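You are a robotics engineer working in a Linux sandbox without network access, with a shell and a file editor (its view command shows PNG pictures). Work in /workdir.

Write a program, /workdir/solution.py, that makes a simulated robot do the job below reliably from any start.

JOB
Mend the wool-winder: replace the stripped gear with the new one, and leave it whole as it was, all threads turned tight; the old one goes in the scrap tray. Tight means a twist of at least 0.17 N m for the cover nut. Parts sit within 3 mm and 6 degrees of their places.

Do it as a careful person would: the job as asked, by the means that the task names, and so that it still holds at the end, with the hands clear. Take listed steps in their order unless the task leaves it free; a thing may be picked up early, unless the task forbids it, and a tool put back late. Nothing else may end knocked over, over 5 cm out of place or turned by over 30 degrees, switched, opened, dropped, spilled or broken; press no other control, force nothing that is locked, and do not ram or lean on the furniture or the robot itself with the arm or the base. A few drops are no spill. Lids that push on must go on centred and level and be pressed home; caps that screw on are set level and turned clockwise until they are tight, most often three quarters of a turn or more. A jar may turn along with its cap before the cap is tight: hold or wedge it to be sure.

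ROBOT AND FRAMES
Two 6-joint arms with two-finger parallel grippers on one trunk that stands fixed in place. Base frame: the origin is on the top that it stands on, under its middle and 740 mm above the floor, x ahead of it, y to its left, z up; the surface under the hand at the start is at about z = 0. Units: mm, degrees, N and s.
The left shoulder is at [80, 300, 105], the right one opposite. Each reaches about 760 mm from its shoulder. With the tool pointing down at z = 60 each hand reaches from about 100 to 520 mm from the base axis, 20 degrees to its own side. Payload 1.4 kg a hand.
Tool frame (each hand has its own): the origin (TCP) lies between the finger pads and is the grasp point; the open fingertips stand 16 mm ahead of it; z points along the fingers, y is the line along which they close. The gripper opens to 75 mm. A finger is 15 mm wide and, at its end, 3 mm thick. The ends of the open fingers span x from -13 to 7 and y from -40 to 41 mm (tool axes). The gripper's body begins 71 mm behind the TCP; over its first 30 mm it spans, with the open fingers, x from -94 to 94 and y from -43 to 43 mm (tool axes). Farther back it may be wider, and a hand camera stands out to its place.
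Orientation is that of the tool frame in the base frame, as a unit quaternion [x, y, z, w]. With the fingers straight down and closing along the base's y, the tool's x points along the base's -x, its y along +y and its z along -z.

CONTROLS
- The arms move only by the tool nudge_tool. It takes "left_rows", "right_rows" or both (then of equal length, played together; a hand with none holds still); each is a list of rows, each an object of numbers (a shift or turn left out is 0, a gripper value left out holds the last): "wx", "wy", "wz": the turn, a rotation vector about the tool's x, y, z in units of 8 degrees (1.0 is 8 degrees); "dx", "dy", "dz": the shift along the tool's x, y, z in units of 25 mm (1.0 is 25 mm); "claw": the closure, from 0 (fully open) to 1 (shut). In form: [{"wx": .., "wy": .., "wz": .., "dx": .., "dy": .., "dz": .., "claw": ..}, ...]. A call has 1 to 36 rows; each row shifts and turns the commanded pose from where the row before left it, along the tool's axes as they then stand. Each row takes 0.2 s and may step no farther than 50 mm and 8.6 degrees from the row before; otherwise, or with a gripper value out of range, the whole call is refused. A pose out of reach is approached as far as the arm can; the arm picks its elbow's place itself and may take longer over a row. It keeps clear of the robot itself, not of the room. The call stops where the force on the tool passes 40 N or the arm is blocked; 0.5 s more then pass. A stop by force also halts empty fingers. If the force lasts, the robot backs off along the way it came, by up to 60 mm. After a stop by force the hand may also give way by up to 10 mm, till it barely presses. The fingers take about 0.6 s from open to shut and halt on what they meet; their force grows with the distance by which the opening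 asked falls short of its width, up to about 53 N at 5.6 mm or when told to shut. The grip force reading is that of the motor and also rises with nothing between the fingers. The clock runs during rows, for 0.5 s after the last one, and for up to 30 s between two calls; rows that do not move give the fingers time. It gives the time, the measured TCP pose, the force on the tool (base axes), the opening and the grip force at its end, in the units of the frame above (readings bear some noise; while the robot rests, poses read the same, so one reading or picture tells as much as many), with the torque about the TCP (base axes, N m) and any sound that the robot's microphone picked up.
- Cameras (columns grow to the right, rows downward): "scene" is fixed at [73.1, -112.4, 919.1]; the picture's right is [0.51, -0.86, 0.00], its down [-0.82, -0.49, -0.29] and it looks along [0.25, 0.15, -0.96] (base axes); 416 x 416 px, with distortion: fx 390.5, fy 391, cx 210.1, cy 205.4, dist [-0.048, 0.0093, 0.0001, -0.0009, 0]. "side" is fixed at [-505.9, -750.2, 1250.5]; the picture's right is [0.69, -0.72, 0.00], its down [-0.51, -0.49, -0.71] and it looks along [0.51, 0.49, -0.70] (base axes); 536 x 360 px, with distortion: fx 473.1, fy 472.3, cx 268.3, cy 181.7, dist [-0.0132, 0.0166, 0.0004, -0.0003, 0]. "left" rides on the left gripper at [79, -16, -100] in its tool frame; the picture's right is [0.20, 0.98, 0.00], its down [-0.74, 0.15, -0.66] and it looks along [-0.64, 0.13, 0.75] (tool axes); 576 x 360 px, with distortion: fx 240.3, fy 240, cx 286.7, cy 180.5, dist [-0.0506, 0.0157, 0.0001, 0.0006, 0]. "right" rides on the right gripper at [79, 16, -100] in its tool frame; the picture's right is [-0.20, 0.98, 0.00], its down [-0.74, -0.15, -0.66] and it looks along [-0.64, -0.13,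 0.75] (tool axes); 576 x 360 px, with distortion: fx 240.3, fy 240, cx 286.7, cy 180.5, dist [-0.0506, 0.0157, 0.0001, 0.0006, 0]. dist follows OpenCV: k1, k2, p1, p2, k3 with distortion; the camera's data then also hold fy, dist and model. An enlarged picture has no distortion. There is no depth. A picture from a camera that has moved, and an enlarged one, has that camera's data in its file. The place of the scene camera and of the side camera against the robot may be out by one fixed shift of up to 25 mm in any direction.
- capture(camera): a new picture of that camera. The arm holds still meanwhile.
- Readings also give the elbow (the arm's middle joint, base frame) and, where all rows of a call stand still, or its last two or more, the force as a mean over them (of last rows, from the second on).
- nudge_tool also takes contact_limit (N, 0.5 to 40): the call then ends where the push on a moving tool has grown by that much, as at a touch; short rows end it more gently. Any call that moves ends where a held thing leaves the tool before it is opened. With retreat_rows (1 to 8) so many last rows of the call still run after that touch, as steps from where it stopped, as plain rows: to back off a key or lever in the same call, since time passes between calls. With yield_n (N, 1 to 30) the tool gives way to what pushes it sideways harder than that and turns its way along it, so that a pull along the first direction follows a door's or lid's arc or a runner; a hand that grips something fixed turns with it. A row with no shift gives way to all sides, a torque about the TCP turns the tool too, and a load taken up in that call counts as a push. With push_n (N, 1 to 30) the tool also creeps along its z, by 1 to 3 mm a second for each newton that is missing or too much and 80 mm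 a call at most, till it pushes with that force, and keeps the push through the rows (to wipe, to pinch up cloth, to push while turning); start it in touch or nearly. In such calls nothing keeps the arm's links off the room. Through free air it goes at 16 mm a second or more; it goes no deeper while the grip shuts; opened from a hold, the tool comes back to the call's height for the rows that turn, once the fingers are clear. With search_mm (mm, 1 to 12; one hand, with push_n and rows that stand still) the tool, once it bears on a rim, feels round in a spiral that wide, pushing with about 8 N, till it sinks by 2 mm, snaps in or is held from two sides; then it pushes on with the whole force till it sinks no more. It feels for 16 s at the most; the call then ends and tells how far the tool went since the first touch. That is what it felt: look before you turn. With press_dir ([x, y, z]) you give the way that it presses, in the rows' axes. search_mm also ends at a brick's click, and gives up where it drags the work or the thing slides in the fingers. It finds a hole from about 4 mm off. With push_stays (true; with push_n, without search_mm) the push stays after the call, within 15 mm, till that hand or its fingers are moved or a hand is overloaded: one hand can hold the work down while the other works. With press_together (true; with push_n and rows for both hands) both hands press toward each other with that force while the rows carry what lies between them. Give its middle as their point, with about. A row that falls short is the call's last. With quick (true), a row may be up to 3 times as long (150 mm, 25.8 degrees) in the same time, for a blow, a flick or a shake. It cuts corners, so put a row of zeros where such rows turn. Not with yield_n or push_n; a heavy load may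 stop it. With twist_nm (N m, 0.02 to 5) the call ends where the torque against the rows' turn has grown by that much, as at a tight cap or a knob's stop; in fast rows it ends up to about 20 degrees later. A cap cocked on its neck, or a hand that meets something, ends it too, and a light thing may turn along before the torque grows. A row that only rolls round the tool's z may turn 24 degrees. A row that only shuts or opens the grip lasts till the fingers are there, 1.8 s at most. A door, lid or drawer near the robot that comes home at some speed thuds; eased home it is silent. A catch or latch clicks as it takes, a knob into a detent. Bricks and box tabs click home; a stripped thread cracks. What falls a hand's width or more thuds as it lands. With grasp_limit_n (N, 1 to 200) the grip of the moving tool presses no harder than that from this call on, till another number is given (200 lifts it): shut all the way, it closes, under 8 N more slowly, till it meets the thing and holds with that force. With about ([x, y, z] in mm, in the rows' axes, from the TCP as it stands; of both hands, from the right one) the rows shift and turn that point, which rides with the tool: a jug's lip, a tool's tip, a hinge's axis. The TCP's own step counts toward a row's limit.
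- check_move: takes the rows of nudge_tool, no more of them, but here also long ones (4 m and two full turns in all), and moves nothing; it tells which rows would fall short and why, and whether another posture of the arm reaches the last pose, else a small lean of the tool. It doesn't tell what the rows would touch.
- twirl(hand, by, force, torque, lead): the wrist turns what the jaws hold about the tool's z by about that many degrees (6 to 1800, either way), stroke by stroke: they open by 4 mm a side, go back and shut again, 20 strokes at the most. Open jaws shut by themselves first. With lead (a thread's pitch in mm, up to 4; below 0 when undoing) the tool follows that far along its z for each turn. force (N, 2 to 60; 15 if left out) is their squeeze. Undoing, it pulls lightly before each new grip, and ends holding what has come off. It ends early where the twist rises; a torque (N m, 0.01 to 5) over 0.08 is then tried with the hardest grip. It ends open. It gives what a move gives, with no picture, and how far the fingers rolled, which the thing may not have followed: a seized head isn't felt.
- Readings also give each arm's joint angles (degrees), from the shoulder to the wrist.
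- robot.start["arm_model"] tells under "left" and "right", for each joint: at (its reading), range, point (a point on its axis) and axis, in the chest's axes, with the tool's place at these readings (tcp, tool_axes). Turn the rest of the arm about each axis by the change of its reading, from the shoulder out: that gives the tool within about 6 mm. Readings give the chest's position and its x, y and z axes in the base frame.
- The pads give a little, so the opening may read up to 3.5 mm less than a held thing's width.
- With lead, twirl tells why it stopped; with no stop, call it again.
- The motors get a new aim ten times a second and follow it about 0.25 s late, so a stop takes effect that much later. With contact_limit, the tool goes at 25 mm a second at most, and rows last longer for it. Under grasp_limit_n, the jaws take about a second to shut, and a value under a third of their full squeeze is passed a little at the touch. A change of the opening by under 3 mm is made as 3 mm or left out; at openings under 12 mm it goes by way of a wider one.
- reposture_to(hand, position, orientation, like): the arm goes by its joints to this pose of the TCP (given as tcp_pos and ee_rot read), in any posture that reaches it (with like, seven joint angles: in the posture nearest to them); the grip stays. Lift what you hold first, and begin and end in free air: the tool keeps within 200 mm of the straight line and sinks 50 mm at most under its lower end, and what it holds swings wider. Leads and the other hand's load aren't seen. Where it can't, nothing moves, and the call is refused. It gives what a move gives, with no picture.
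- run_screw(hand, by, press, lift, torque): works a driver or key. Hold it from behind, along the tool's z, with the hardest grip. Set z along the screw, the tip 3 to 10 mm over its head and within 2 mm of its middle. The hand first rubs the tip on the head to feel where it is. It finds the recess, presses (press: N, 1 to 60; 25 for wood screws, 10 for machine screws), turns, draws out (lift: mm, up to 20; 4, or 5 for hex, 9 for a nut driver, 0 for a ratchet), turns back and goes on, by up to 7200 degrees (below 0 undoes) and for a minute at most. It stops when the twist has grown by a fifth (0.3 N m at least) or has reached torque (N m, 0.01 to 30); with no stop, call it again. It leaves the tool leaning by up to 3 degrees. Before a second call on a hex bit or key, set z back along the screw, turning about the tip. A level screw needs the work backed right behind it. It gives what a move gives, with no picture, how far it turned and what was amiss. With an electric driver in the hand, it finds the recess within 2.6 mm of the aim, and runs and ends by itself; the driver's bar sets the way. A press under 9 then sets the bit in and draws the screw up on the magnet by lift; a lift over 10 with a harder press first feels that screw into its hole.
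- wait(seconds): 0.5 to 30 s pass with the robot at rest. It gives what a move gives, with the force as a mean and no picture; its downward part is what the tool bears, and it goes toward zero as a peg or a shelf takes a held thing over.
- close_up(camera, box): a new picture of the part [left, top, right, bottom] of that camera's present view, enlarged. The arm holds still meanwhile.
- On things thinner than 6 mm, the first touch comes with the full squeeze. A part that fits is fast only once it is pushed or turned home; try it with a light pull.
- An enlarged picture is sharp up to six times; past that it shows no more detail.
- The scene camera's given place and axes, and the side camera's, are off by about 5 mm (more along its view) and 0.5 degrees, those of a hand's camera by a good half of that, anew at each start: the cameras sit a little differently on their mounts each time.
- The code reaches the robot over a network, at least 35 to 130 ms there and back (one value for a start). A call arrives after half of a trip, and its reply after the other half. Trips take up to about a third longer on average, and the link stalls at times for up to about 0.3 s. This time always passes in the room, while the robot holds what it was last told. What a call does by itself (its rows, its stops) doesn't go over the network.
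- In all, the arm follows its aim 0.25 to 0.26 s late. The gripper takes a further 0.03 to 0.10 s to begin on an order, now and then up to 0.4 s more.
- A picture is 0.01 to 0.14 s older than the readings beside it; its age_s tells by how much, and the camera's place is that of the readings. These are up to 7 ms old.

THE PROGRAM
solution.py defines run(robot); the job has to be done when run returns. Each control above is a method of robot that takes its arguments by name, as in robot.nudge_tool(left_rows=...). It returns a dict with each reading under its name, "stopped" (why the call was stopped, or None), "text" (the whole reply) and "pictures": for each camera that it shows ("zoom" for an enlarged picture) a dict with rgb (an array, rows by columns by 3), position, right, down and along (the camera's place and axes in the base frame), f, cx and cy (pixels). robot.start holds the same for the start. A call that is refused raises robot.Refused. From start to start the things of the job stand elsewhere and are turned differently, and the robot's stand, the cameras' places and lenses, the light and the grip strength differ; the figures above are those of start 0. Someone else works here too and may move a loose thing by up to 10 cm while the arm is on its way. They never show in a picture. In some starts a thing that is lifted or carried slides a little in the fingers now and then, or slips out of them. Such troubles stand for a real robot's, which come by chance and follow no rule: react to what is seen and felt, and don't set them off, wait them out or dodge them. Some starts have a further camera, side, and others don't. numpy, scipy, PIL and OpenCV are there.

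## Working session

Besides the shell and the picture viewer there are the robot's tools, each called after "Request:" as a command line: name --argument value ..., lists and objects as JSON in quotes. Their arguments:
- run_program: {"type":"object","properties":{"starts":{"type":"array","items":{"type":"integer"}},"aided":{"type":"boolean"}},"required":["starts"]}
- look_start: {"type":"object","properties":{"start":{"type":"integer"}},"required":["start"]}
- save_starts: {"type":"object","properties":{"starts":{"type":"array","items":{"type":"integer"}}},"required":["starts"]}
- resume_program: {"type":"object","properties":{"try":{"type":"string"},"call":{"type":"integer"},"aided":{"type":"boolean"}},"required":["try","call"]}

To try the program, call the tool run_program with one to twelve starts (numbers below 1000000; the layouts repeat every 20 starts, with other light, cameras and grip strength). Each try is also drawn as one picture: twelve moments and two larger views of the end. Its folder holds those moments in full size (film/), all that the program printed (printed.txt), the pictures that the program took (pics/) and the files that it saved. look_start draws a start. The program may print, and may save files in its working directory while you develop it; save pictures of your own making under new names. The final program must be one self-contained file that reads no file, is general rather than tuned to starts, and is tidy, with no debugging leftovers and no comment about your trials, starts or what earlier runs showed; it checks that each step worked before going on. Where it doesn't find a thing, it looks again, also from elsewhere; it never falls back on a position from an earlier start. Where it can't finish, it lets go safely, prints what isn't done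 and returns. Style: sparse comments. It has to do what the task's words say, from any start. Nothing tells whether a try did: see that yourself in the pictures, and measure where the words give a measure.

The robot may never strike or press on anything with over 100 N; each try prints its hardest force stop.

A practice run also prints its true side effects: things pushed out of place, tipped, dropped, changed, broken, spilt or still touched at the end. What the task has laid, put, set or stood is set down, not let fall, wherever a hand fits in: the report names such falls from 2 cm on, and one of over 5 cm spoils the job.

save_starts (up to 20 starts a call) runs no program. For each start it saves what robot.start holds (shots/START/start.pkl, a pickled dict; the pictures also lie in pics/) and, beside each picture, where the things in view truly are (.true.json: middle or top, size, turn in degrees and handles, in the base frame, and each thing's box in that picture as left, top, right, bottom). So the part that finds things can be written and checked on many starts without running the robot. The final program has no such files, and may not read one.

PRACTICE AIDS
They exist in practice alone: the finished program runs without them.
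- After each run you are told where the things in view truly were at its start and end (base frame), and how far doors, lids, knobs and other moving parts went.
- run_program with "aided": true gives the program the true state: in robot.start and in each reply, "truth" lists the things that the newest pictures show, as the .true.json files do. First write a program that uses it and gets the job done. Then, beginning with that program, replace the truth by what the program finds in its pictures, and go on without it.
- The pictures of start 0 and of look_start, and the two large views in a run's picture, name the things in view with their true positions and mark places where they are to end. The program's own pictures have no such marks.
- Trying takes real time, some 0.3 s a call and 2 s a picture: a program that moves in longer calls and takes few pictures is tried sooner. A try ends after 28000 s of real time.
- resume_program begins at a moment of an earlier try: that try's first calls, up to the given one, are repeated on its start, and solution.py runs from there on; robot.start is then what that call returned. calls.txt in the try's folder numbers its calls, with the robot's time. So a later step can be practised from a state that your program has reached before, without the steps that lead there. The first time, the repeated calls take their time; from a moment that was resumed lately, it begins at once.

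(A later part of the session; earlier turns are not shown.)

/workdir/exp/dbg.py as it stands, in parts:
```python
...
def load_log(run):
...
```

```bash
cd /workdir && sed -n 117,182p /tmp/o.txt | cut -c1-150; python3 - <<'E'
exec(open('/workdir/exp/dbg.py').read())
L=load_log('018_start49'); last=None
for l in L:
    for t in l['rep'].get('truth') or []:
        if t['name']=='winder base' and (t['centre'][:2],t['yaw'])!=last: last=(t['centre'][:2],t['yaw']); print(l['n'],last)
E
```

```text
===== unscrew cover nut n 237 t 450 13:14:53
 span -6 82
 winder left 0.83 1143 [-0.13 0.71 0.42 0.08 0.02 0.08] play [-0.17 -0.03 -0.16] (279.8 202.0 0.0 yaw -90.2 tilt 0.0)
 at grasp [-0.82 -0.12 0.23 -0.15 -0.07 -0.26] [0.9 -0.7 -0.2]
 span -6 82
 turned 88 of 88 rise 0.24 [0.49 0.05 0.27] [1.6 -1.7 -0.2] [0.15 0.22 0. ] 23.6
 turned 87 of 88 rise 0.48 [0.5 -0.23 0.2 ] [0.9 -1.9 -0.4] [0. -0.12 -0.07] 23.9
 turned 87 of 88 rise 0.73 [0.09 -0.75 0.08] [1.9 -1.9 -0.4] [-0.1 0.12 -0.04] 24.2
 turned 87 of 88 rise 0.97 [0.4 -0.64 -0.19] [-0.6 0.4 1.4] [-0.01 -0.13 -0.02] 23.8
 turned 87 of 88 rise 1.21 [0.69 0.35 0.01] [-2.3 -0.5 0.2] [-0.03 -0.16 0. ] 24.1
 turned 87 of 88 rise 1.45 [0.41 0.37 -0.86] [-0.2 -0.1 1.2] [0.01 -0.21 -0.03] 24.0
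 winder left 0.74 916 [-0.83 0.81 -0.44 -0.23 0.26 0.4 ] play [-0.39 -0.32 0.04] (280.2 201.9 0.0 yaw -90.2 tilt 0.0)
 span -6 82
 turned 87 of 88 rise 1.69 [-0. 0.38 -0.14] [-0.6 0.8 -0.8] [-0.11 -0.14 -0.03] 23.8
 turned 87 of 88 rise 1.93 [-0.12 -0.43 0.43] [0.7 -1.4 1. ] [0.03 -0.16 -0.04] 24.2
 turned 88 of 88 rise 2.18 [0.48 -0.04 0.28] [2.4 -2.7 -0.3] [0.19 0.17 -0.05] 23.9
 turned 87 of 88 rise 2.42 [-0.11 -0.23 0.03] [0.8 -0.3 0.7] [0. -0.24 -0.06] 24.2
 turned 87 of 88 rise 2.66 [-0.13 -0.34 0.31] [0.5 -1.3 1. ] [-0.01 -0.09 0. ] 23.9
 turned 88 of 88 rise 2.90 [0.08 -0.24 -0.75] [1.9 -1.9 -0.6] [0.12 0.07 -0.05] 23.9
 winder left 0.72 914 [-0.04 0.14 -0.04 -0.19 0.15 0.2 ] play [-0.08 0.04 -0.07] (280.2 201.8 0.0 yaw -90.2 tilt 0.0)
 span -6 82
 turned 87 of 88 rise 3.15 [0.23 0.16 -0.34] [0.5 -0.8 0.2] [0.06 -0.13 -0.06] 24.1
 turned 88 of 88 rise 3.39 [0.22 -0.15 0.64] [1.7 -1.3 2.6] [0.04 0.07 -0.02] 23.6
 turned 87 of 88 rise 3.63 [0.12 0.05 0.26] [0.7 -0.8 3.2] [0.04 -0.06 -0.07] 24.1
 turned 87 of 88 rise 3.88 [0.52 0.16 -0.35] [1.2 -1.4 0. ] [0.05 0.01 -0.02] 23.8
 turned 87 of 88 rise 4.12 [0.53 0.65 0.2 ] [-0.8 0.4 -0.7] [0.08 -0.04 -0.03] 24.1
 turned 87 of 88 rise 4.36 [0.52 -0.15 0.65] [0.4 -1.7 -0.3] [0.1 -0.07 -0.07] 24.0
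 winder left 0.74 908 [0.22 -0.31 -0.27 -0.14 0.14 0.03] play [0.2 0.23 0.08] (280.2 201.8 0.0 yaw -90.2 tilt 0.0)
 span -6 82
 turned 88 of 88 rise 4.60 [0.18 -0.06 -0.23] [2.3 -1.2 -0.4] [0.07 -0.01 -0.01] 23.9
 turned 87 of 88 rise 4.85 [0.79 0.15 0.33] [2. -1.4 0.2] [0.03 0.01 0. ] 24.1
 turned 87 of 88 rise 5.09 [0.39 -0.25 -0.15] [2.1 -1.8 0.4] [0.08 0. 0. ] 23.6
 turned 88 of 88 rise 5.33 [-0.03 -0.36 -0.55] [0.3 0.4 0.6] [-0.1 0.03 -0.02] 24.1
 turned 88 of 88 rise 5.58 [0.58 -0.56 -0.1 ] [1.8 -2. 1. ] [0.07 -0.09 0. ] 23.8
 turned 87 of 88 rise 5.82 [0.17 -0.27 -0.37] [1.5 -0.6 1.4] [0.09 0.11 -0.03] 24.0
 winder left 0.75 928 [0.14 -0.31 0.05 -0.05 0.11 0.07] play [0.23 0.13 -0.08] (280.1 201.9 0.0 yaw -90.2 tilt 0.0)
 span -6 82
 turned 87 of 88 rise 6.06 [-0.01 -0.06 -0.53] [1.5 -0.5 0.4] [-0.03 -0.02 -0.03] 24.0
 turned 87 of 88 rise 6.30 [0.88 0.23 0.53] [0.7 -0.9 0.5] [-0.02 -0.02 -0.02] 23.9
 turned 87 of 88 rise 6.55 [0.38 -0.36 0.19] [1.1 0.3 -1.1] [0. -0.03 -0.02] 24.1
 turned 87 of 88 rise 6.79 [1.09 -0.06 0.05] [-0.3 -0.6 2.9] [0.05 -0.03 -0.02] 23.8
 lifted 0.005666662140768608 [0.1 -0.6 -1.1]
 sight 401 cover nut 0.86 106 [0.5 0.72 0.21 0.41 -0.48 -18.27] (280.3 124.6 61.9 yaw 175.1 tilt 0.8)
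 sight 403 cover nut 0.86 106 [0.02 -0.24 0.07 -0.21 -0.05 -1.42] (207.6 30.2 24.7 yaw 31.4 tilt 0.2)
 [405] touch 12
 lower [0.51 0.52 1.02] [-0.25 -0.3 -0.33] [-0.8 0.3 -0.6] True
 [406] touch 4
 lower [0.41 0.42 0.91] [-0.09 -0.25 -0.33] [0.2 0.6 1.4] True
 sight 409 cover nut 0.84 196 [-0.04 -0.35 -0.24 0.16 0.21 -1.18] (207.8 29.3 6.7 yaw 30.9 tilt 0.1)
 truth cover nut [360.0, 361.0, 15.0] 34.0 0 [6.0, 24.0]
 truth cover nut [205.0, 31.0, 15.0] 49.0 0 [6.0, 24.0]
== checkpoint 410 unscrew t=739
===== lift_off cover n 410 t 739 13:33:32
 winder left 0.80 1609 [-0.29 0.27 -0.09 -0.09 -0.06 0.18] play [-0.22 -0.2 0.05] (280.2 201.9 0.0 yaw -90.2 tilt 0.0)
 at grasp [-0.25 0.22 0.5 0.11 -0.1 0.05] [-1.1 -0.3 -0.7]
 wide 0.12 0.79
 sight 425 cover 0.79 560 [0.02 -0.51 -11.57 0.08 -0.09 0.24] (281.1 216.5 50.1 yaw -90.2 tilt 0.1)
 sight 429 cover 0.81 692 [-0.18 0.19 0.33 -0.07 -0.15 0.05] (368.6 215.8 25.0 yaw -90.1 tilt 0.2)
 [431] touch 12
 lower [-0.45 0.61 0.44] [-0.09 0.01 -0.11] [-1. -0.5 -0.8] True
 sight 436 cover 0.83 736 [0.51 -0.46 0.53 0.03 0.04 0. ] (368.1 216.3 7.0 yaw -90.3 tilt 0.1)
 truth gear cover [365.0, 218.0, 16.0] -90.0 0 [6.0, 25.0]
 truth cover nut [360.0, 361.0, 15.0] 34.0 0 [6.0, 24.0]
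 truth cover nut [205.0, 31.0, 15.0] 49.0 0 [6.0, 24.0]
== checkpoint 437 lift_off t=769
===== lift_off stripped gear n 437 t 769 13:35:06
0 ([281.0, 212.0], -89.0)
119 ([281.0, 213.0], -89.0)
135 ([281.0, 212.0], -89.0)
137 ([279.0, 207.0], -90.0)
138 ([278.0, 203.0], -90.0)
217 ([277.0, 203.0], -90.0)
283 ([278.0, 203.0], -90.0)
324 ([277.0, 203.0], -90.0)
738 ([277.0, 204.0], -90.0)
766 ([278.0, 204.0], -90.0)
851 ([278.0, 205.0], -90.0)
921 ([277.0, 205.0], -90.0)
954 ([277.0, 205.0], -91.0)
990 ([277.0, 204.0], -91.0)
```

```bash
cd /workdir && ls && wc -l src/* && cat build.sh
```

```text
build.sh
exp
mont.py
pics
runs
shots
show.sh
solution.py
src
start0
    74 src/a_head.py
   163 src/b_shapes.py
    64 src/c_model.py
   218 src/d_fit.py
    12 src/d_marks.py
    69 src/d_outline.py
   124 src/e_arm.py
   193 src/f_hand.py
   209 src/g_bench.py
   322 src/h_handling.py
   213 src/h_seeking.py
   391 src/i_job.py
  2052 total
#!/bin/bash
# build.sh            -> final solution.py ;  build.sh exp/x.py -> dev build
cd /workdir
if [ -z "$1" ]; then cat src/[a-z]_*.py | grep -Ev '^\s*(say|record|checkpoint|tell|keep_fit|keep_sheets)\(' | python3 -c "import sys; print(sys.stdin.read().rstrip())" > solution.py
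else cat src/[a-z]_*.py exp/harness.py "$@" > solution.py; fi
python3 -m py_compile solution.py && rm -rf __pycache__
```

```bash
cd /workdir && cat src/a_head.py src/b_shapes.py src/c_model.py
```

```text
from functools import lru_cache
from itertools import product

import cv2
import numpy as np
from scipy.spatial import ConvexHull
from scipy.spatial.transform import Rotation

inv = np.linalg.inv
norm = np.linalg.norm


# ---------------------------------------------------------------- frames

def frame(p=(0, 0, 0), R=None):
    T = np.eye(4)
    T[:3, 3] = p
    if R is not None:
        T[:3, :3] = R
    return T


def turn(degrees):
    return Rotation.from_rotvec(np.array(degrees, float), degrees=True).as_matrix()


def turn_of(R):
    return Rotation.from_matrix(R[:3, :3]).as_rotvec(degrees=True)


def flat(x, y, z=0.0, yaw=0.0):
    return frame((x, y, z), turn((0, 0, yaw)))


def raised(T, dz):
    return frame((0, 0, dz)) @ T


def backed(T, mm):
    return T @ frame((0, 0, -mm))


def yaw_of(T):
    return float(np.degrees(np.arctan2(T[1, 0] - T[0, 1], T[0, 0] + T[1, 1])))


def tilt_of(T):
    return float(np.degrees(np.arccos(np.clip(T[2, 2], -1, 1))))


def twist(v):
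    return frame(v[:3], turn(v[3:]))


def untwist(T):
    return np.r_[T[:3, 3], turn_of(T)]


def put(T, points):
    return np.asarray(points, float) @ T[:3, :3].T + T[:3, 3]


def wrap(angle, period=360.0):
    return (angle + period / 2) % period - period / 2


def unit(v):
    return v / np.maximum(norm(v, axis=-1, keepdims=True), 1e-9)


def ramp(value, low, high):
    return np.clip((value - low) / (high - low), 0, 1)


# ---------------------------------------------------------------- solids
# edges() gives rows of: point, tangent, outward normal, 1 on the outline (0.5 if vague), edge number.

def planes_of(points):
    return np.unique(np.round(ConvexHull(points).equations, 4), axis=0)


def skin_of(solids, spacing=5.0):
    """Points spread over the solids' surfaces."""
    found = []
    for chunk in [chunk for solid in solids for chunk in solid.chunks]:
        for a, b, c in chunk[ConvexHull(chunk).simplices]:
            n = int(max(norm(b - a), norm(c - a), norm(c - b)) / spacing) + 1
            u, v = np.nonzero(np.add.outer(range(n + 1), range(n + 1)) <= n)
            found.append(a + np.outer(u / n, b - a) + np.outer(v / n, c - a))
    points = np.vstack(found)
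    points = points[np.argsort(-points[:, 2], kind='stable')]
    return points[np.unique(np.round(points / spacing * 1.3), axis=0, return_index=True)[1]]


def gap_to(hulls, points):
    """The least distance of the points from convex solids, each given by its planes."""
    return min((points @ planes[:, :3].T + planes[:, 3]).max(1).min(initial=99.0) for planes in hulls)


def edge_rows(P, tangent, out, outline, number):
    n = len(P)
    return np.c_[P, np.broadcast_to(tangent, (n, 3)), np.broadcast_to(out, (n, 3)),
                 np.broadcast_to(outline, n), np.full(n, number)]


class Hull:
    """A convex solid. Its outline counts, save along its lowest face, where it is cut from a larger one."""

    def __init__(self, points, look=None):
        self.points, self.look = np.array(points, float), look
        self.chunks, self.pieces = [self.points], [planes_of(self.points)]

    def edges(self, eye, step):
        hull, rows = ConvexHull(self.points), [np.zeros((0, 11))]
        facing = hull.equations[:, :3] @ eye + hull.equations[:, 3] > 0
        for face in np.flatnonzero(facing):
            for k, other in enumerate(hull.neighbors[face]):
                i, j = np.sort(np.delete(hull.simplices[face], k))
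                a, b = self.points[i], self.points[j]
                cut = max(a[2], b[2]) == self.points[:, 2].min()
                count = 0 if facing[other] or cut else int(np.ceil(norm(b - a) / step))
                share = (np.arange(count)[:, None] + 0.5) / max(count, 1)
                rows.append(edge_rows(a + share * (b - a), unit(b - a),
                                      unit(hull.equations[face, :3] + hull.equations[other, :3]), 1, 50 * i + j))
        return np.vstack(rows)


class Block(Hull):
    """A box. The sides of a shiny one mirror what is near, so only the edges of its top count."""

    def __init__(self, low, high, look, rounding=0.0, shiny=False):
        self.low, self.high = np.array(low, float), np.array(high, float)
        self.rounding, self.shiny = rounding, shiny
        super().__init__([(x, y, z) for x in (low[0], high[0]) for y in (low[1], high[1])
                          for z in (low[2], high[2])], look)

    def edges(self, eye, step):
        middle, half = (self.low + self.high) / 2, (self.high - self.low) / 2 - self.rounding
        axes, rows = np.eye(3), [np.zeros((0, 11))]
        for number, (a, i, j) in enumerate((a, i, j) for a in range(3) for i in (-1, 1) for j in (-1, 1)):
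            n1, n2 = i * axes[(a + 1) % 3], j * axes[(a + 2) % 3]
            start = middle + (n1 + n2) * half
            facing = int(n1 @ (eye - start) > self.rounding) + int(n2 @ (eye - start) > self.rounding)
            count = int(2 * (half[a] - 0.5) / step)
            if facing and count and (not self.shiny or (n1 + n2)[2] > 0):
                out = unit(n1 + n2)
                if facing == 1:
                    across = unit(np.cross(axes[a], eye - start))
                    out = across * np.sign(across @ out)
                along = ((np.arange(count) + 0.5) * 2 / count - 1) * (half[a] - 0.5)
                P = start + self.rounding * out + along[:, None] * axes[a]
                rows.append(edge_rows(P, axes[a], (n1 + n2) * (1, 1, 0) if self.shiny and facing == 2 else out,
                                      1 if facing == 1 else 0.5 * self.shiny, number))
        return np.vstack(rows)


class Lathe:
    """A turned solid; its profile of (radius, height) runs from the foot up. An inner one has no outline."""

    def __init__(self, profile, look, at=(0, 0), creases=True, inner=False):
        self.look, self.at, self.creases, self.outer = look, np.array([at[0], at[1], 0.0]), creases, not inner
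        self.profile = np.array([(0, profile[0][1])] + list(profile) + [(0, profile[-1][1])], float)
        a = np.arange(20) * np.pi / 10
        rings = [np.c_[r * np.cos(a), r * np.sin(a), np.full(20, z)] + self.at for r, z in profile]
        self.points = np.vstack(rings)
        self.chunks = [np.vstack(pair) for pair in zip(rings, rings[1:]) if pair[1][0, 2] > pair[0][0, 2]]
        self.pieces = [planes_of(chunk) for chunk in self.chunks]

    def edges(self, eye, step):
        eye = eye - self.at
        run = unit(np.diff(self.profile, axis=0))
        normals = np.c_[run[:, 1], -run[:, 0]]
        rows, up = [np.zeros((0, 11))], np.array([0, 0, 1.0])
        for i in range(1, len(self.profile) - 1):
            r, z = self.profile[i]
            a = np.linspace(0, 2 * np.pi, max(12, int(2 * np.pi * r / step)), endpoint=False)
            radial = np.c_[np.cos(a), np.sin(a), 0 * a]
            P = r * radial + z * up
            n1, n2 = (n[0] * radial + n[1] * up for n in normals[i - 1:i + 1])
            sight = unit(eye - P)
            f1, f2 = (n1 * sight).sum(1), (n2 * sight).sum(1)
            convex = run[i - 1, 0] * run[i, 1] - run[i - 1, 1] * run[i, 0] > 0
            outline = ((f1 > 0) != (f2 > 0)) & convex
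            keep = outline | ((np.minimum(f1, f2) > 0.15) & (run[i - 1] @ run[i] < 0.85) & self.creases)
            rows.append(edge_rows(P[keep] + self.at, np.cross(up, radial[keep]), unit(n1 + n2)[keep],
                                  outline[keep] & self.outer, i))
            (r2, z2), (nr, nz) = self.profile[i + 1], normals[i]
            count = int((z2 - z) / step)
            cosine = (r - nz * (eye[2] - z) / nr) / max(norm(eye[:2]), 1e-6) if count > 0 else 2
            if abs(cosine) < 1:
                share = (np.arange(count)[:, None] + 0.5) / count
                for side in (-1, 1):
                    a = np.arctan2(eye[1], eye[0]) + side * np.arccos(cosine)
                    radial = np.array([np.cos(a), np.sin(a), 0])
                    low, high = r * radial + z * up, r2 * radial + z2 * up
                    rows.append(edge_rows(low + share * (high - low) + self.at, unit(high - low),
                                          nr * radial + nz * up, self.outer, 100 + i))
        return np.vstack(rows)


class Teeth(Lathe):
    """A toothed disc with one tooth toward +x."""

    def __init__(self, count, root, tip, height, look):
        super().__init__([(tip, 0), (tip, height)], look)
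        a = (np.arange(count)[:, None] + (-0.3, -0.12, 0.12, 0.3)).ravel() * 2 * np.pi / count
        self.corners = np.c_[np.cos(a), np.sin(a), 0 * a] * np.tile((root, tip, tip, root), count)[:, None]

    def edges(self, eye, step):
        following, up = np.roll(self.corners, -1, 0), np.array([0, 0, 1.0])
        P, along = (self.corners + following) / 2, unit(following - self.corners)
        out = np.cross(along, up)
        facing, near = (out * (eye - P)).sum(1) > 0, unit(P) @ unit(eye * (1, 1, 0))
        flank = facing & (near > 0.7)
        back, front = self.profile[[0, -1] if eye[2] > 0 else [-1, 0], 1]
        return np.vstack([edge_rows(P + front * up, along, out, ~facing & (near < 0), 0),
                          edge_rows(P[flank] + back * up, along[flank], out[flank], 1, 1)])


def prism(sides, profile, look):
    a = np.arange(sides) * 2 * np.pi / sides
    return Hull(np.vstack([np.c_[r * np.cos(a), r * np.sin(a), np.full(sides, z)] for r, z in profile]), look)


def hidden(solid, eye, points, margin):
    """Which points lie behind the solid, grown by the margin, as seen from the eye."""
    result = np.zeros(len(points), bool)
    for planes in solid.pieces:
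        at_eye = planes[:, :3] @ eye + planes[:, 3] - margin
        slope = (points - eye) @ planes[:, :3].T
        t = -at_eye / np.where(np.abs(slope) < 1e-9, 1e-9, slope)
        enter = np.where(slope < -1e-9, t, 0).max(1)
        leave = np.where(slope >= -1e-9, t, 1).min(1)
        result |= np.maximum(enter, 0) < np.minimum(leave, 1)
    return result


# ---------------------------------------------------------------- the things
# The winder's frame has x along the base toward the yarn guide and z up from the table.
# A part's own frame has its origin under its axis, at its foot.

BOARD_TOP, COVER_FOOT, NUT_FOOT, HUB_TOP, STUD_TOP, PIN_TOP = 6.0, 39.4, 44.4, 56.4, 54.5, 37.5
STUD_X, DRIVE_X, IDLER_X, SPINDLE_X, HANDLE_X = (-106.1, 76.0), -52.1, -7.15, 22.85, 1.0
PITCH, THREAD, TIGHT = 1.0, 6.7, 0.17

BASE = [Block((-129.8, -42.4, 6), (129.8, 42.4, 19.65), 'blue', shiny=True),
        Lathe([(1.8, 20), (1.8, 82)], None, (122, 30.5)),
        Hull([(x, 30 + 8.2 * np.cos(a), 89 + 8.2 * np.sin(a)) for x in (120, 124) for a in np.arange(12) * np.pi / 6]),
        Lathe([(28.3, 20), (28.3, 30)], None, (DRIVE_X, 0)), Lathe([(13.2, 20), (13.2, 30)], None, (SPINDLE_X, 0)),
        Lathe([(3, 20), (3, PIN_TOP - 1), (2, PIN_TOP)], 'metal', (IDLER_X, 0), False)]
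BASE += [Lathe(profile, look, (x, 0), False) for x in (DRIVE_X, SPINDLE_X) for profile, look in (
    ([(9, 30), (9, 37.5)], None), ([(6.95, 38), (6.95, HUB_TOP - 1), (6, HUB_TOP)], 'dark'))]
BASE += [Lathe(profile, look, (x, 0), False) for x in STUD_X for profile, look in (
    ([(8, 20), (8, 38)], None), ([(8, 39.5), (8, 39.6)], 'metal'),
    ([(2.85, 39.6), (2.85, STUD_TOP - 1), (2, STUD_TOP)], 'metal'))]
COVER = [Block((-106.95, -19.9, 0), (106.95, 19.9, 5), 'metal', shiny=True),
         Block((-3.7, -15.8, 5), (5.7, 15.8, 19), 'black', 1.0)]
NUT = [prism(10, [(10.3, 0), (12.5, 2.6), (12.5, 15), (10.4, 18)], 'black')]
WHEEL = [Lathe([(26, 0), (27, 1), (27, 12), (25, 14)], 'red'),
         Lathe([(5.2, 14), (5.2, 36), (4, 37.6)], 'wood', (-18, 0), False)]
CONE = [Lathe([(25, 0), (25, 4.2), (17.1, 4.2), (13.75, 71.5), (11, 76)], 'cream')]
OLD_GEAR, NEW_GEAR = ([Teeth(24, 16.1, 19.2, 10, look),
                       Lathe([(8, 10), (8, 17.2), (7.2, 18), (3.3, 18), (3.3, 17)], look, inner=True)]
                      for look in ('yellow', 'white'))
TRAY = [Block((-50, -42.5, 0), (50, 42.5, 4), 'orange')]
TRAY += [Block((x, -42.5, 4), (x + 3, 42.5, 22), 'orange') for x in (-50, 47)]
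TRAY += [Block((-50, y, 4), (50, y + 3, 22), 'orange') for y in (-42.5, 39.5)]
LEAFLET = np.array([(x, 155 + 0.33 * z, z) for x in range(-420, 421, 20) for z in range(0, 270, 15)], float)


def finger_slices(width, cuts):
    """cuts: along the tool's z, the span in x and the thickness."""
    return [Hull([(x, side * (width / 2 + y), z) for z, x0, x1, thick in pair for x in (x0, x1) for y in (0, thick)])
            for side in (-1, 1) for pair in zip(cuts, cuts[1:])]


@lru_cache(None)
def finger_solids(width):
    return finger_slices(width, [(16, -9, 6, 3), (-25, -32, 9, 12), (-55, -60, 11, 28), (-75, -90, 12, 28)]) + [
        Block((-90, -70, -80), (14, 70, -70), None)]


@lru_cache(None)
def hand_solids(width):
    cuts = [(16, -6, 7, 3), (-20, -34, 9, 11), (-40, -55, 10, 20), (-53, -92, 11, 28), (-72, -92, 12, 28)]
    return finger_slices(width, cuts) + [Block((-95, -48, -95), (12, 48, -71), None),
                                         Block((-100, -38, -215), (-8, 38, -95), None),
                                         Block((-8, -34, -135), (100, 34, -82), None)]


@lru_cache(None)
def hand_skin(width):
    return skin_of(hand_solids(width), 12)


def fingertips(width):
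    cuts = [(16, -3.9, 5.9, 0.2, 2.25), (14.5, -4.5, 6.5, -0.3, 2.75), (0, -18.7, 6.5, 0, 5.3)]
    return [(Hull([(x, side * (width / 2 + y), z) for z, x0, x1, y0, y1 in cuts for x in (x0, x1) for y in (y0, y1)],
                  'dark'), np.eye(4)) for side in (-1, 1)]
```

```bash
cd /workdir && cat src/d_fit.py src/d_marks.py src/d_outline.py
```

```text
# ---------------------------------------------------------------- pictures

class View:
    def __init__(self, picture):
        self.rgb = np.asarray(picture['rgb'])
        self.f, self.cx, self.cy = picture['f'], picture['cx'], picture['cy']
        self.fy = picture.get('fy', self.f)
        self.dist = np.array(picture.get('dist', np.zeros(5)), float)
        axes = np.c_[picture['right'], picture['down'], picture['along']]
        self.T = frame(picture['position'], Rotation.from_matrix(axes).as_matrix())
        self.size = np.array(self.rgb.shape[1::-1])
        self.smooth = cv2.GaussianBlur(self.rgb.astype(np.float32), (0, 0), 0.7)

    def project(self, P):
        z = np.maximum(P[..., 2], 1.0)
        x, y = P[..., 0] / z, P[..., 1] / z
        k1, k2, p1, p2, k3 = self.dist
        r = np.minimum(x * x + y * y, 4.0)
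        g = 1 + r * (k1 + r * (k2 + r * k3))
        return np.stack([self.cx + self.f * (x * g + 2 * p1 * x * y + p2 * (r + 2 * x * x)),
                         self.cy + self.fy * (y * g + p1 * (r + 2 * y * y) + 2 * p2 * x * y)], -1)

    def rays(self, uv):
        K = np.array([[self.f, 0, self.cx], [0, self.fy, self.cy], [0, 0, 1]])
        xy = cv2.undistortPoints(np.array(uv, float).reshape(-1, 1, 2), K, self.dist)[:, 0]
        return np.c_[xy, np.ones(len(xy))]

    def inside(self, uv, margin=0):
        return ((uv >= margin) & (uv <= self.size - 1 - margin)).all(-1)

    def sample(self, uv):
        uv = uv.astype(np.float32)
        return cv2.remap(self.smooth, uv[..., 0], uv[..., 1], cv2.INTER_LINEAR, borderMode=cv2.BORDER_REPLICATE)


def likeness(look, rgb):
    """How far a colour is that of a material, from 0 to 1."""
    r, g, b = (rgb[..., i] + 8.0 for i in range(3))
    if look == 'blue':
        return ramp(b / g, 0.9, 1.1) * ramp(b / r, 1.15, 1.45)
    if look == 'green':
        return ramp(g / r, 1.05, 1.2) * ramp(g / b, 1.03, 1.15)
    if look == 'red':
        return ramp(r / g, 1.5, 2.2) * ramp((r + 2 * b) / g, 3.1, 3.6)
    if look == 'orange':
        return ramp(r / g, 1.3, 1.55) * ramp(g / b, 1.15, 1.4) * ramp(r, 80, 120)
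    if look == 'yellow':
        return ramp(g / b, 1.5, 2.0) * ramp(r / g, 1.0, 1.15) * ramp(r / g, 1.9, 1.6)
    if look == 'cream':
        return ramp(r / b, 1.03, 1.15) * ramp(r / g, 0.85, 0.97) * ramp(r / g, 1.4, 1.25) * ramp(g, 50, 90)
    if look == 'wood':
        return ramp(r / b, 1.25, 1.5) * ramp(r / g, 1.05, 1.15) * ramp(r / g, 1.9, 1.6)
    if look == 'white':
        return ramp(r / g, 0.8, 0.93) * ramp(r / b, 1.6, 1.35) * ramp(r / b, 0.75, 0.9) * ramp(g, 70, 120)
    brightest = np.maximum(np.maximum(r, g), b)
    if look == 'metal':
        return ramp(brightest / np.minimum(np.minimum(r, g), b), 1.6, 1.25)
    high, low = {'dark': (190, 140), 'black': (120, 60)}[look]
    return ramp(brightest, high, low) * (1 - likeness('green', rgb) * ramp(g, 40, 70))


def visible_edges(view, T, solids, screens, spacing=5.0):
    """Edge points that the view shows. solids: (solid, pose in the body); screens: (solid, pose in the camera)."""
    pixel = norm(put(T, np.mean([put(S, s.points).mean(0) for s, S in solids], 0))) / view.f
    everything = [(s, T @ S) for s, S in solids] + list(screens)
    found = [np.zeros((0, 12))]
    for k, (solid, S) in enumerate(solids):
        if solid.look is None:
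            continue
        rows = solid.edges(inv(T @ S)[:3, 3], spacing * pixel)
        P = put(T @ S, rows[:, :3])
        keep = view.inside(view.project(P), 4) & (P[:, 2] > 20)
        rows, P = rows[keep], P[keep]
        for j, (other, O) in enumerate(everything):
            back = inv(O)
            if j == k and len(solid.pieces) == 1:
                continue
            if j < len(solids):
                margin, near = (-0.15, 0.0) if j == k else (0.2 + pixel, 2.0 + 3 * pixel)
            else:
                margin, near = 1.0 + 2 * pixel, 0.0
            keep = ~hidden(other, back[:3, 3], put(back, P - near * unit(P)), margin)
            rows, P = rows[keep], P[keep]
        found.append(np.c_[put(S, rows[:, :3]), rows[:, 3:6] @ S[:3, :3].T, rows[:, 6:9] @ S[:3, :3].T,
                           rows[:, 9:], np.full(len(rows), k)])
    return np.vstack(found)


class Probe:
    """The edges that a picture shows near those of a model: up to three candidates for each model point."""

    def __init__(self, view, T, rows, looks, reach):
        self.view, self.rows = view, rows
        P = put(T, rows[:, :3])
        self.uv = view.project(P)
        along = unit(view.project(P + 0.1 * rows[:, 3:6] @ T[:3, :3].T) - self.uv)
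        self.normal = np.c_[along[:, 1], -along[:, 0]]
        outward = view.project(P + 0.1 * rows[:, 6:9] @ T[:3, :3].T) - self.uv
        self.normal *= np.where((self.normal * outward).sum(1) < 0, -1, 1)[:, None]
        self.pixel = P[:, 2] / view.f
        half = int(np.clip(reach / np.median(self.pixel), 3, 60)) + 3
        steps = np.arange(-2 * half, 2 * half + 1) / 2
        line = self.uv[:, None] + steps[:, None] * self.normal[:, None]
        colour = sum(view.sample(line + shift * along[:, None]) for shift in (-1.5, 0, 1.5)) / 3
        slope = norm(colour[:, 2:] - colour[:, :-2], axis=2)[:, 3:-3]
        inner, outer = colour[:, :-8], colour[:, 8:]
        contrast = slope / (0.25 * (inner + outer).mean(2) + 25)
        fitting = np.zeros_like(slope)
        for look in set(looks):
            mine = looks == look
            a, b = likeness(look, inner[mine]), likeness(look, outer[mine])
            fitting[mine] = np.where(rows[mine, 9:10] > 0, a * (1 - 0.8 * b), 0.3 * a * b)
        score = ramp(contrast, 0.03, 0.2) * (0.05 + fitting) * view.inside(line[:, 4:-4], 2)
        before, here, after = slope[:, :-2], slope[:, 1:-1], slope[:, 2:]
        score = np.where((here > before) & (here >= after), score[:, 1:-1], 0)
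        offset = steps[5:-5] + 0.25 * np.clip((before - after) / np.minimum(before - 2 * here + after, -1e-6), -1, 1)
        best = np.argsort(-score, axis=1)[:, :3]
        self.score, self.offset = np.take_along_axis(score, best, 1), np.take_along_axis(offset, best, 1)

    def shift(self, T):
        return ((self.view.project(put(T, self.rows[:, :3])) - self.uv) * self.normal).sum(1)

    def weigh(self, T, spread):
        """Each point's distance from its likeliest edges, the trust in them and its spread, all in pixels."""
        sigma = np.maximum(np.hypot(spread, 0.5 * (self.rows[:, 9] == 0.5)) / self.pixel, 0.6)
        gaps = self.offset - self.shift(T)[:, None]
        weights = self.score * np.exp(-0.5 * (gaps / sigma[:, None]) ** 2)
        total = weights.sum(1)
        return (weights * gaps).sum(1) / (total + 1e-9), total / (total + 0.1), sigma


class Fit:
    """The pose, in the camera's frame, at which a body's edges meet those in the views.

    The guess is trusted by sigma (mm, degrees), in the body's axes and about the given centre.
    """

    def __init__(self, views, solids, guess, sigma, screens=(), centre=(0, 0, 0), reaches=(8, 3, 1.2)):
        looks = np.array([str(s.look) for s, _ in solids])
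        pivot, prior = frame(centre), np.diag(1 / np.array(sigma, float) ** 2)
        self.x, self.T, self.info, self.probes = np.zeros(6), guess, prior, []

        def pose(x):
            return guess @ pivot @ twist(x) @ inv(pivot)

        for reach in reaches:
            self.probes = []
            for view in views:
                rows = visible_edges(view, self.T, solids, screens)
                if len(rows) > 3:
                    self.probes.append(Probe(view, self.T, rows, looks[rows[:, 11].astype(int)], reach))
            for spread in reach * np.geomspace(0.6, 0.17, 7):
                self.info, pull = prior.copy(), -prior @ self.x
                nudged = [pose(self.x + 0.01 * e) for e in np.eye(6)]
                for probe in self.probes:
                    gap, trust, sigma_px = probe.weigh(self.T, spread)
                    J = (np.array([probe.shift(T) for T in nudged]).T - probe.shift(self.T)[:, None]) / 0.01
                    weighted = J.T * (0.3 * trust / sigma_px ** 2)
                    self.info += weighted @ J
                    pull += weighted @ gap
                self.x += np.linalg.solve(self.info, pull)
                self.T = pose(self.x)
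        self.trust = np.concatenate([[]] + [p.weigh(self.T, 0.3)[1] for p in self.probes])
        rows = np.vstack([np.zeros((0, 12))] + [p.rows for p in self.probes])
        self.outline, self.solid = rows[:, 9] > 0, rows[:, 11]
        self.count = int(self.outline.sum())
        self.match = min(self.match_of(self.outline), self.match_of(np.abs(rows[:, 3]) < 0.99))

    def match_of(self, chosen):
        chosen = chosen & self.outline
        return float(self.trust[chosen].sum() / (chosen.sum() + 3))


def outline(half_x, half_y, z, count=40):
    a = np.linspace(0, 2 * np.pi, count, endpoint=False)
    round_ = np.c_[np.cos(a), np.sin(a)]
    return np.c_[round_ / np.abs(round_).max(1)[:, None] * (half_x, half_y), np.full(count, z)]


def ring(radius, z, count=12):
    a = np.linspace(0, 2 * np.pi, count, endpoint=False)
    return np.c_[radius * np.cos(a), radius * np.sin(a), np.full(count, z)]


def colour_map(view, look, screens):
    """Where the view shows a material; what may be a known thing instead is left in doubt."""
    found = likeness(look, view.smooth)
    for solid, T in screens:
        P = put(T, solid.points)
        if solid.look in (None, look) and P[:, 2].min() > 5:
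            cv2.fillConvexPoly(found, cv2.convexHull(np.int32(np.clip(view.project(P), -9999, 9999))), 0.3)
    return found


def search(view, camera, marks, z, middle, span, yaws, step, screens=()):
    """The level pose at which the colours best match the marks, (look, wanted or not, points), and how well."""
    back, maps = inv(camera), {look: colour_map(view, look, screens) for look, _, _ in marks}

    def best(middle, span, yaws, step):
        x, y = (np.arange(-(s // step), s // step + 1) * step + m for m, s in zip(middle, span))
        spots = np.c_[np.repeat(x, len(y)), np.tile(y, len(x)), np.full(len(x) * len(y), z)]
        scores = np.ones((len(yaws), len(spots)))
        for score, yaw in zip(scores, yaws):
            for look, wanted, points in marks:
                uv = view.project(put(back, spots)[:, None] + points @ (back[:3, :3] @ turn((0, 0, yaw))).T)
                u, v = np.moveaxis(np.clip(np.round(uv), 0, view.size - 1).astype(int), 2, 0)
                score *= np.where(view.inside(uv), np.abs(maps[look][v, u] - (not wanted)), 0.4).mean(1)
        i, j = np.unravel_index(scores.argmax(), scores.shape)
        near = (scores >= 0.97 * scores[i, j]) & (norm(spots - spots[j], axis=1) < 3 * step)
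        near &= np.abs(np.array(yaws) - yaws[i])[:, None] < 20
        return spots[np.nonzero(near)[1]].mean(0), np.array(yaws)[np.nonzero(near)[0]].mean(), scores[i, j]

    spot, yaw, _ = best(middle, span, yaws, step)
    fine = yaw + np.linspace(-1, 1, 9) * (yaws[1] - yaws[0]) if len(yaws) > 1 else yaws
    spot, yaw, score = best(spot[:2], (1.5 * step, 1.5 * step), fine, step / 3)
    return flat(*spot, yaw), float(score)


MARKS = {
    'board': [('green', True, outline(362, 132, 0, 80)), ('green', False, outline(378, 148, 0, 80))],
    'base': [('blue', True, outline(122, 34, 20)), ('green', False, outline(126, 39, 16)),
             ('blue', False, outline(138, 51, 12))],
    'winder': [('red', True, ring(20, 56) + (DRIVE_X, 0, 0))],
    'tray': [('orange', True, np.vstack([outline(45, 37, 18, 24), ring(20, 4)])),
             ('orange', False, outline(58, 50, 18, 24))],
    'new gear': [('white', True, np.vstack([ring(12, 8), ring(8, 8)])), ('white', False, ring(25, 5)),
                 ('green', True, ring(27, 0))],
}


class Sheet:
    """A view, made coarse, in three layers: the likeness to a material and the edges by their direction."""

    def __init__(self, view, camera, colours, point, cell):
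        self.view, self.back = view, inv(camera)
        scale = min(1, put(self.back, point)[2] / view.f / cell)
        size = np.maximum(np.round(view.size * scale), 8).astype(int)
        self.scale = size / view.size
        small, colours = (cv2.resize(layer, tuple(size), interpolation=cv2.INTER_AREA) for layer in (view.smooth, colours))
        gx, gy = self.slopes(small)
        strength = (gx * gx + gy * gy).sum(2) + (0.06 * (small.mean(2) + 25)) ** 2
        self.layers = np.float32(np.dstack([colours - 0.3, (gx * gx - gy * gy).sum(2) / strength,
                                            2 * (gx * gy).sum(2) / strength]))

    @staticmethod
    def slopes(image):
        return cv2.Sobel(image, -1, 1, 0) / 8, cv2.Sobel(image, -1, 0, 1) / 8

    def pixels(self, points):
        return np.clip((self.view.project(put(self.back, points)) + 0.5) * self.scale - 0.5, -150, 600)

    def scores(self, chunks, shifts):
        """How well the shape of these convex chunks is met at each shift in pixels."""
        corners = [self.pixels(chunk) for chunk in chunks]
        low, high = np.floor(np.vstack(corners).min(0)) - 4, np.ceil(np.vstack(corners).max(0)) + 5
        size = (high - low).astype(int)
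        mask = np.zeros(4 * size[::-1], np.float32)
        for uv in corners:
            cv2.fillConvexPoly(mask, cv2.convexHull(np.int32(4 * (uv - low) + 2)), 1)
        mask = cv2.resize(mask, tuple(size), interpolation=cv2.INTER_AREA)
        band = cv2.dilate(mask, np.ones((5, 5))) - mask
        gx, gy = self.slopes(mask)
        weight = np.hypot(gx, gy) + 1e-6
        shape = np.dstack([mask / mask.sum() - band / band.sum(), (gx * gx - gy * gy) / weight / weight.sum(),
                           2 * gx * gy / weight / weight.sum()])
        first, last = shifts.min(0), shifts.max(0)
        window = cv2.warpAffine(self.layers, np.c_[np.eye(2), -low - first], tuple(size + last - first))
        met = cv2.dilate(cv2.matchTemplate(window, shape, cv2.TM_CCORR), np.ones((3, 3)))
        return met[shifts[:, 1] - first[1], shifts[:, 0] - first[0]]


def attitudes(tilts, step, yaws=(0,)):
    found = []
    for tilt, yaw in product(tilts, yaws):
        for a in np.linspace(0, 2 * np.pi, int(360 * np.sin(np.radians(tilt)) / step) + 1, endpoint=False):
            found.append(turn(tilt * np.array([np.cos(a), np.sin(a), 0])) @ turn((0, 0, yaw)))
    return found


def match_shape(sheets, chunks, turns, middle, span, step, ground, most):
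    """For each turn, how well a shape is met at best near the middle, and its pose there; the best first.

    Its lowest point is on the ground, or up to so much over it.
    """
    centre = (np.vstack(chunks).min(0) + np.vstack(chunks).max(0)) / 2
    spots = middle + np.array(list(product(*(np.arange(-(s // step), s // step + 1) * step for s in span))))
    shifts = [np.round(sheet.pixels(spots) - sheet.pixels(middle)).astype(int) for sheet in sheets]
    found = []
    for R in turns:
        turned = [(chunk - centre) @ R.T for chunk in chunks]
        air = spots[:, 2] + np.vstack(turned)[:, 2].min() - ground
        score = np.mean([sheet.scores([chunk + middle for chunk in turned], shift)
                         for sheet, shift in zip(sheets, shifts)], 0)
        score -= 0.06 * ramp(air, 3, 7) + 0.03 * (np.maximum(air - most, 0) + np.maximum(-3 - air, 0))
        spot = spots[score > score.max() - 0.003].mean(0)
        found.append((float(score.max()), frame(spot - R @ centre, R), spot))
    return sorted(found, key=lambda item: -item[0])
```

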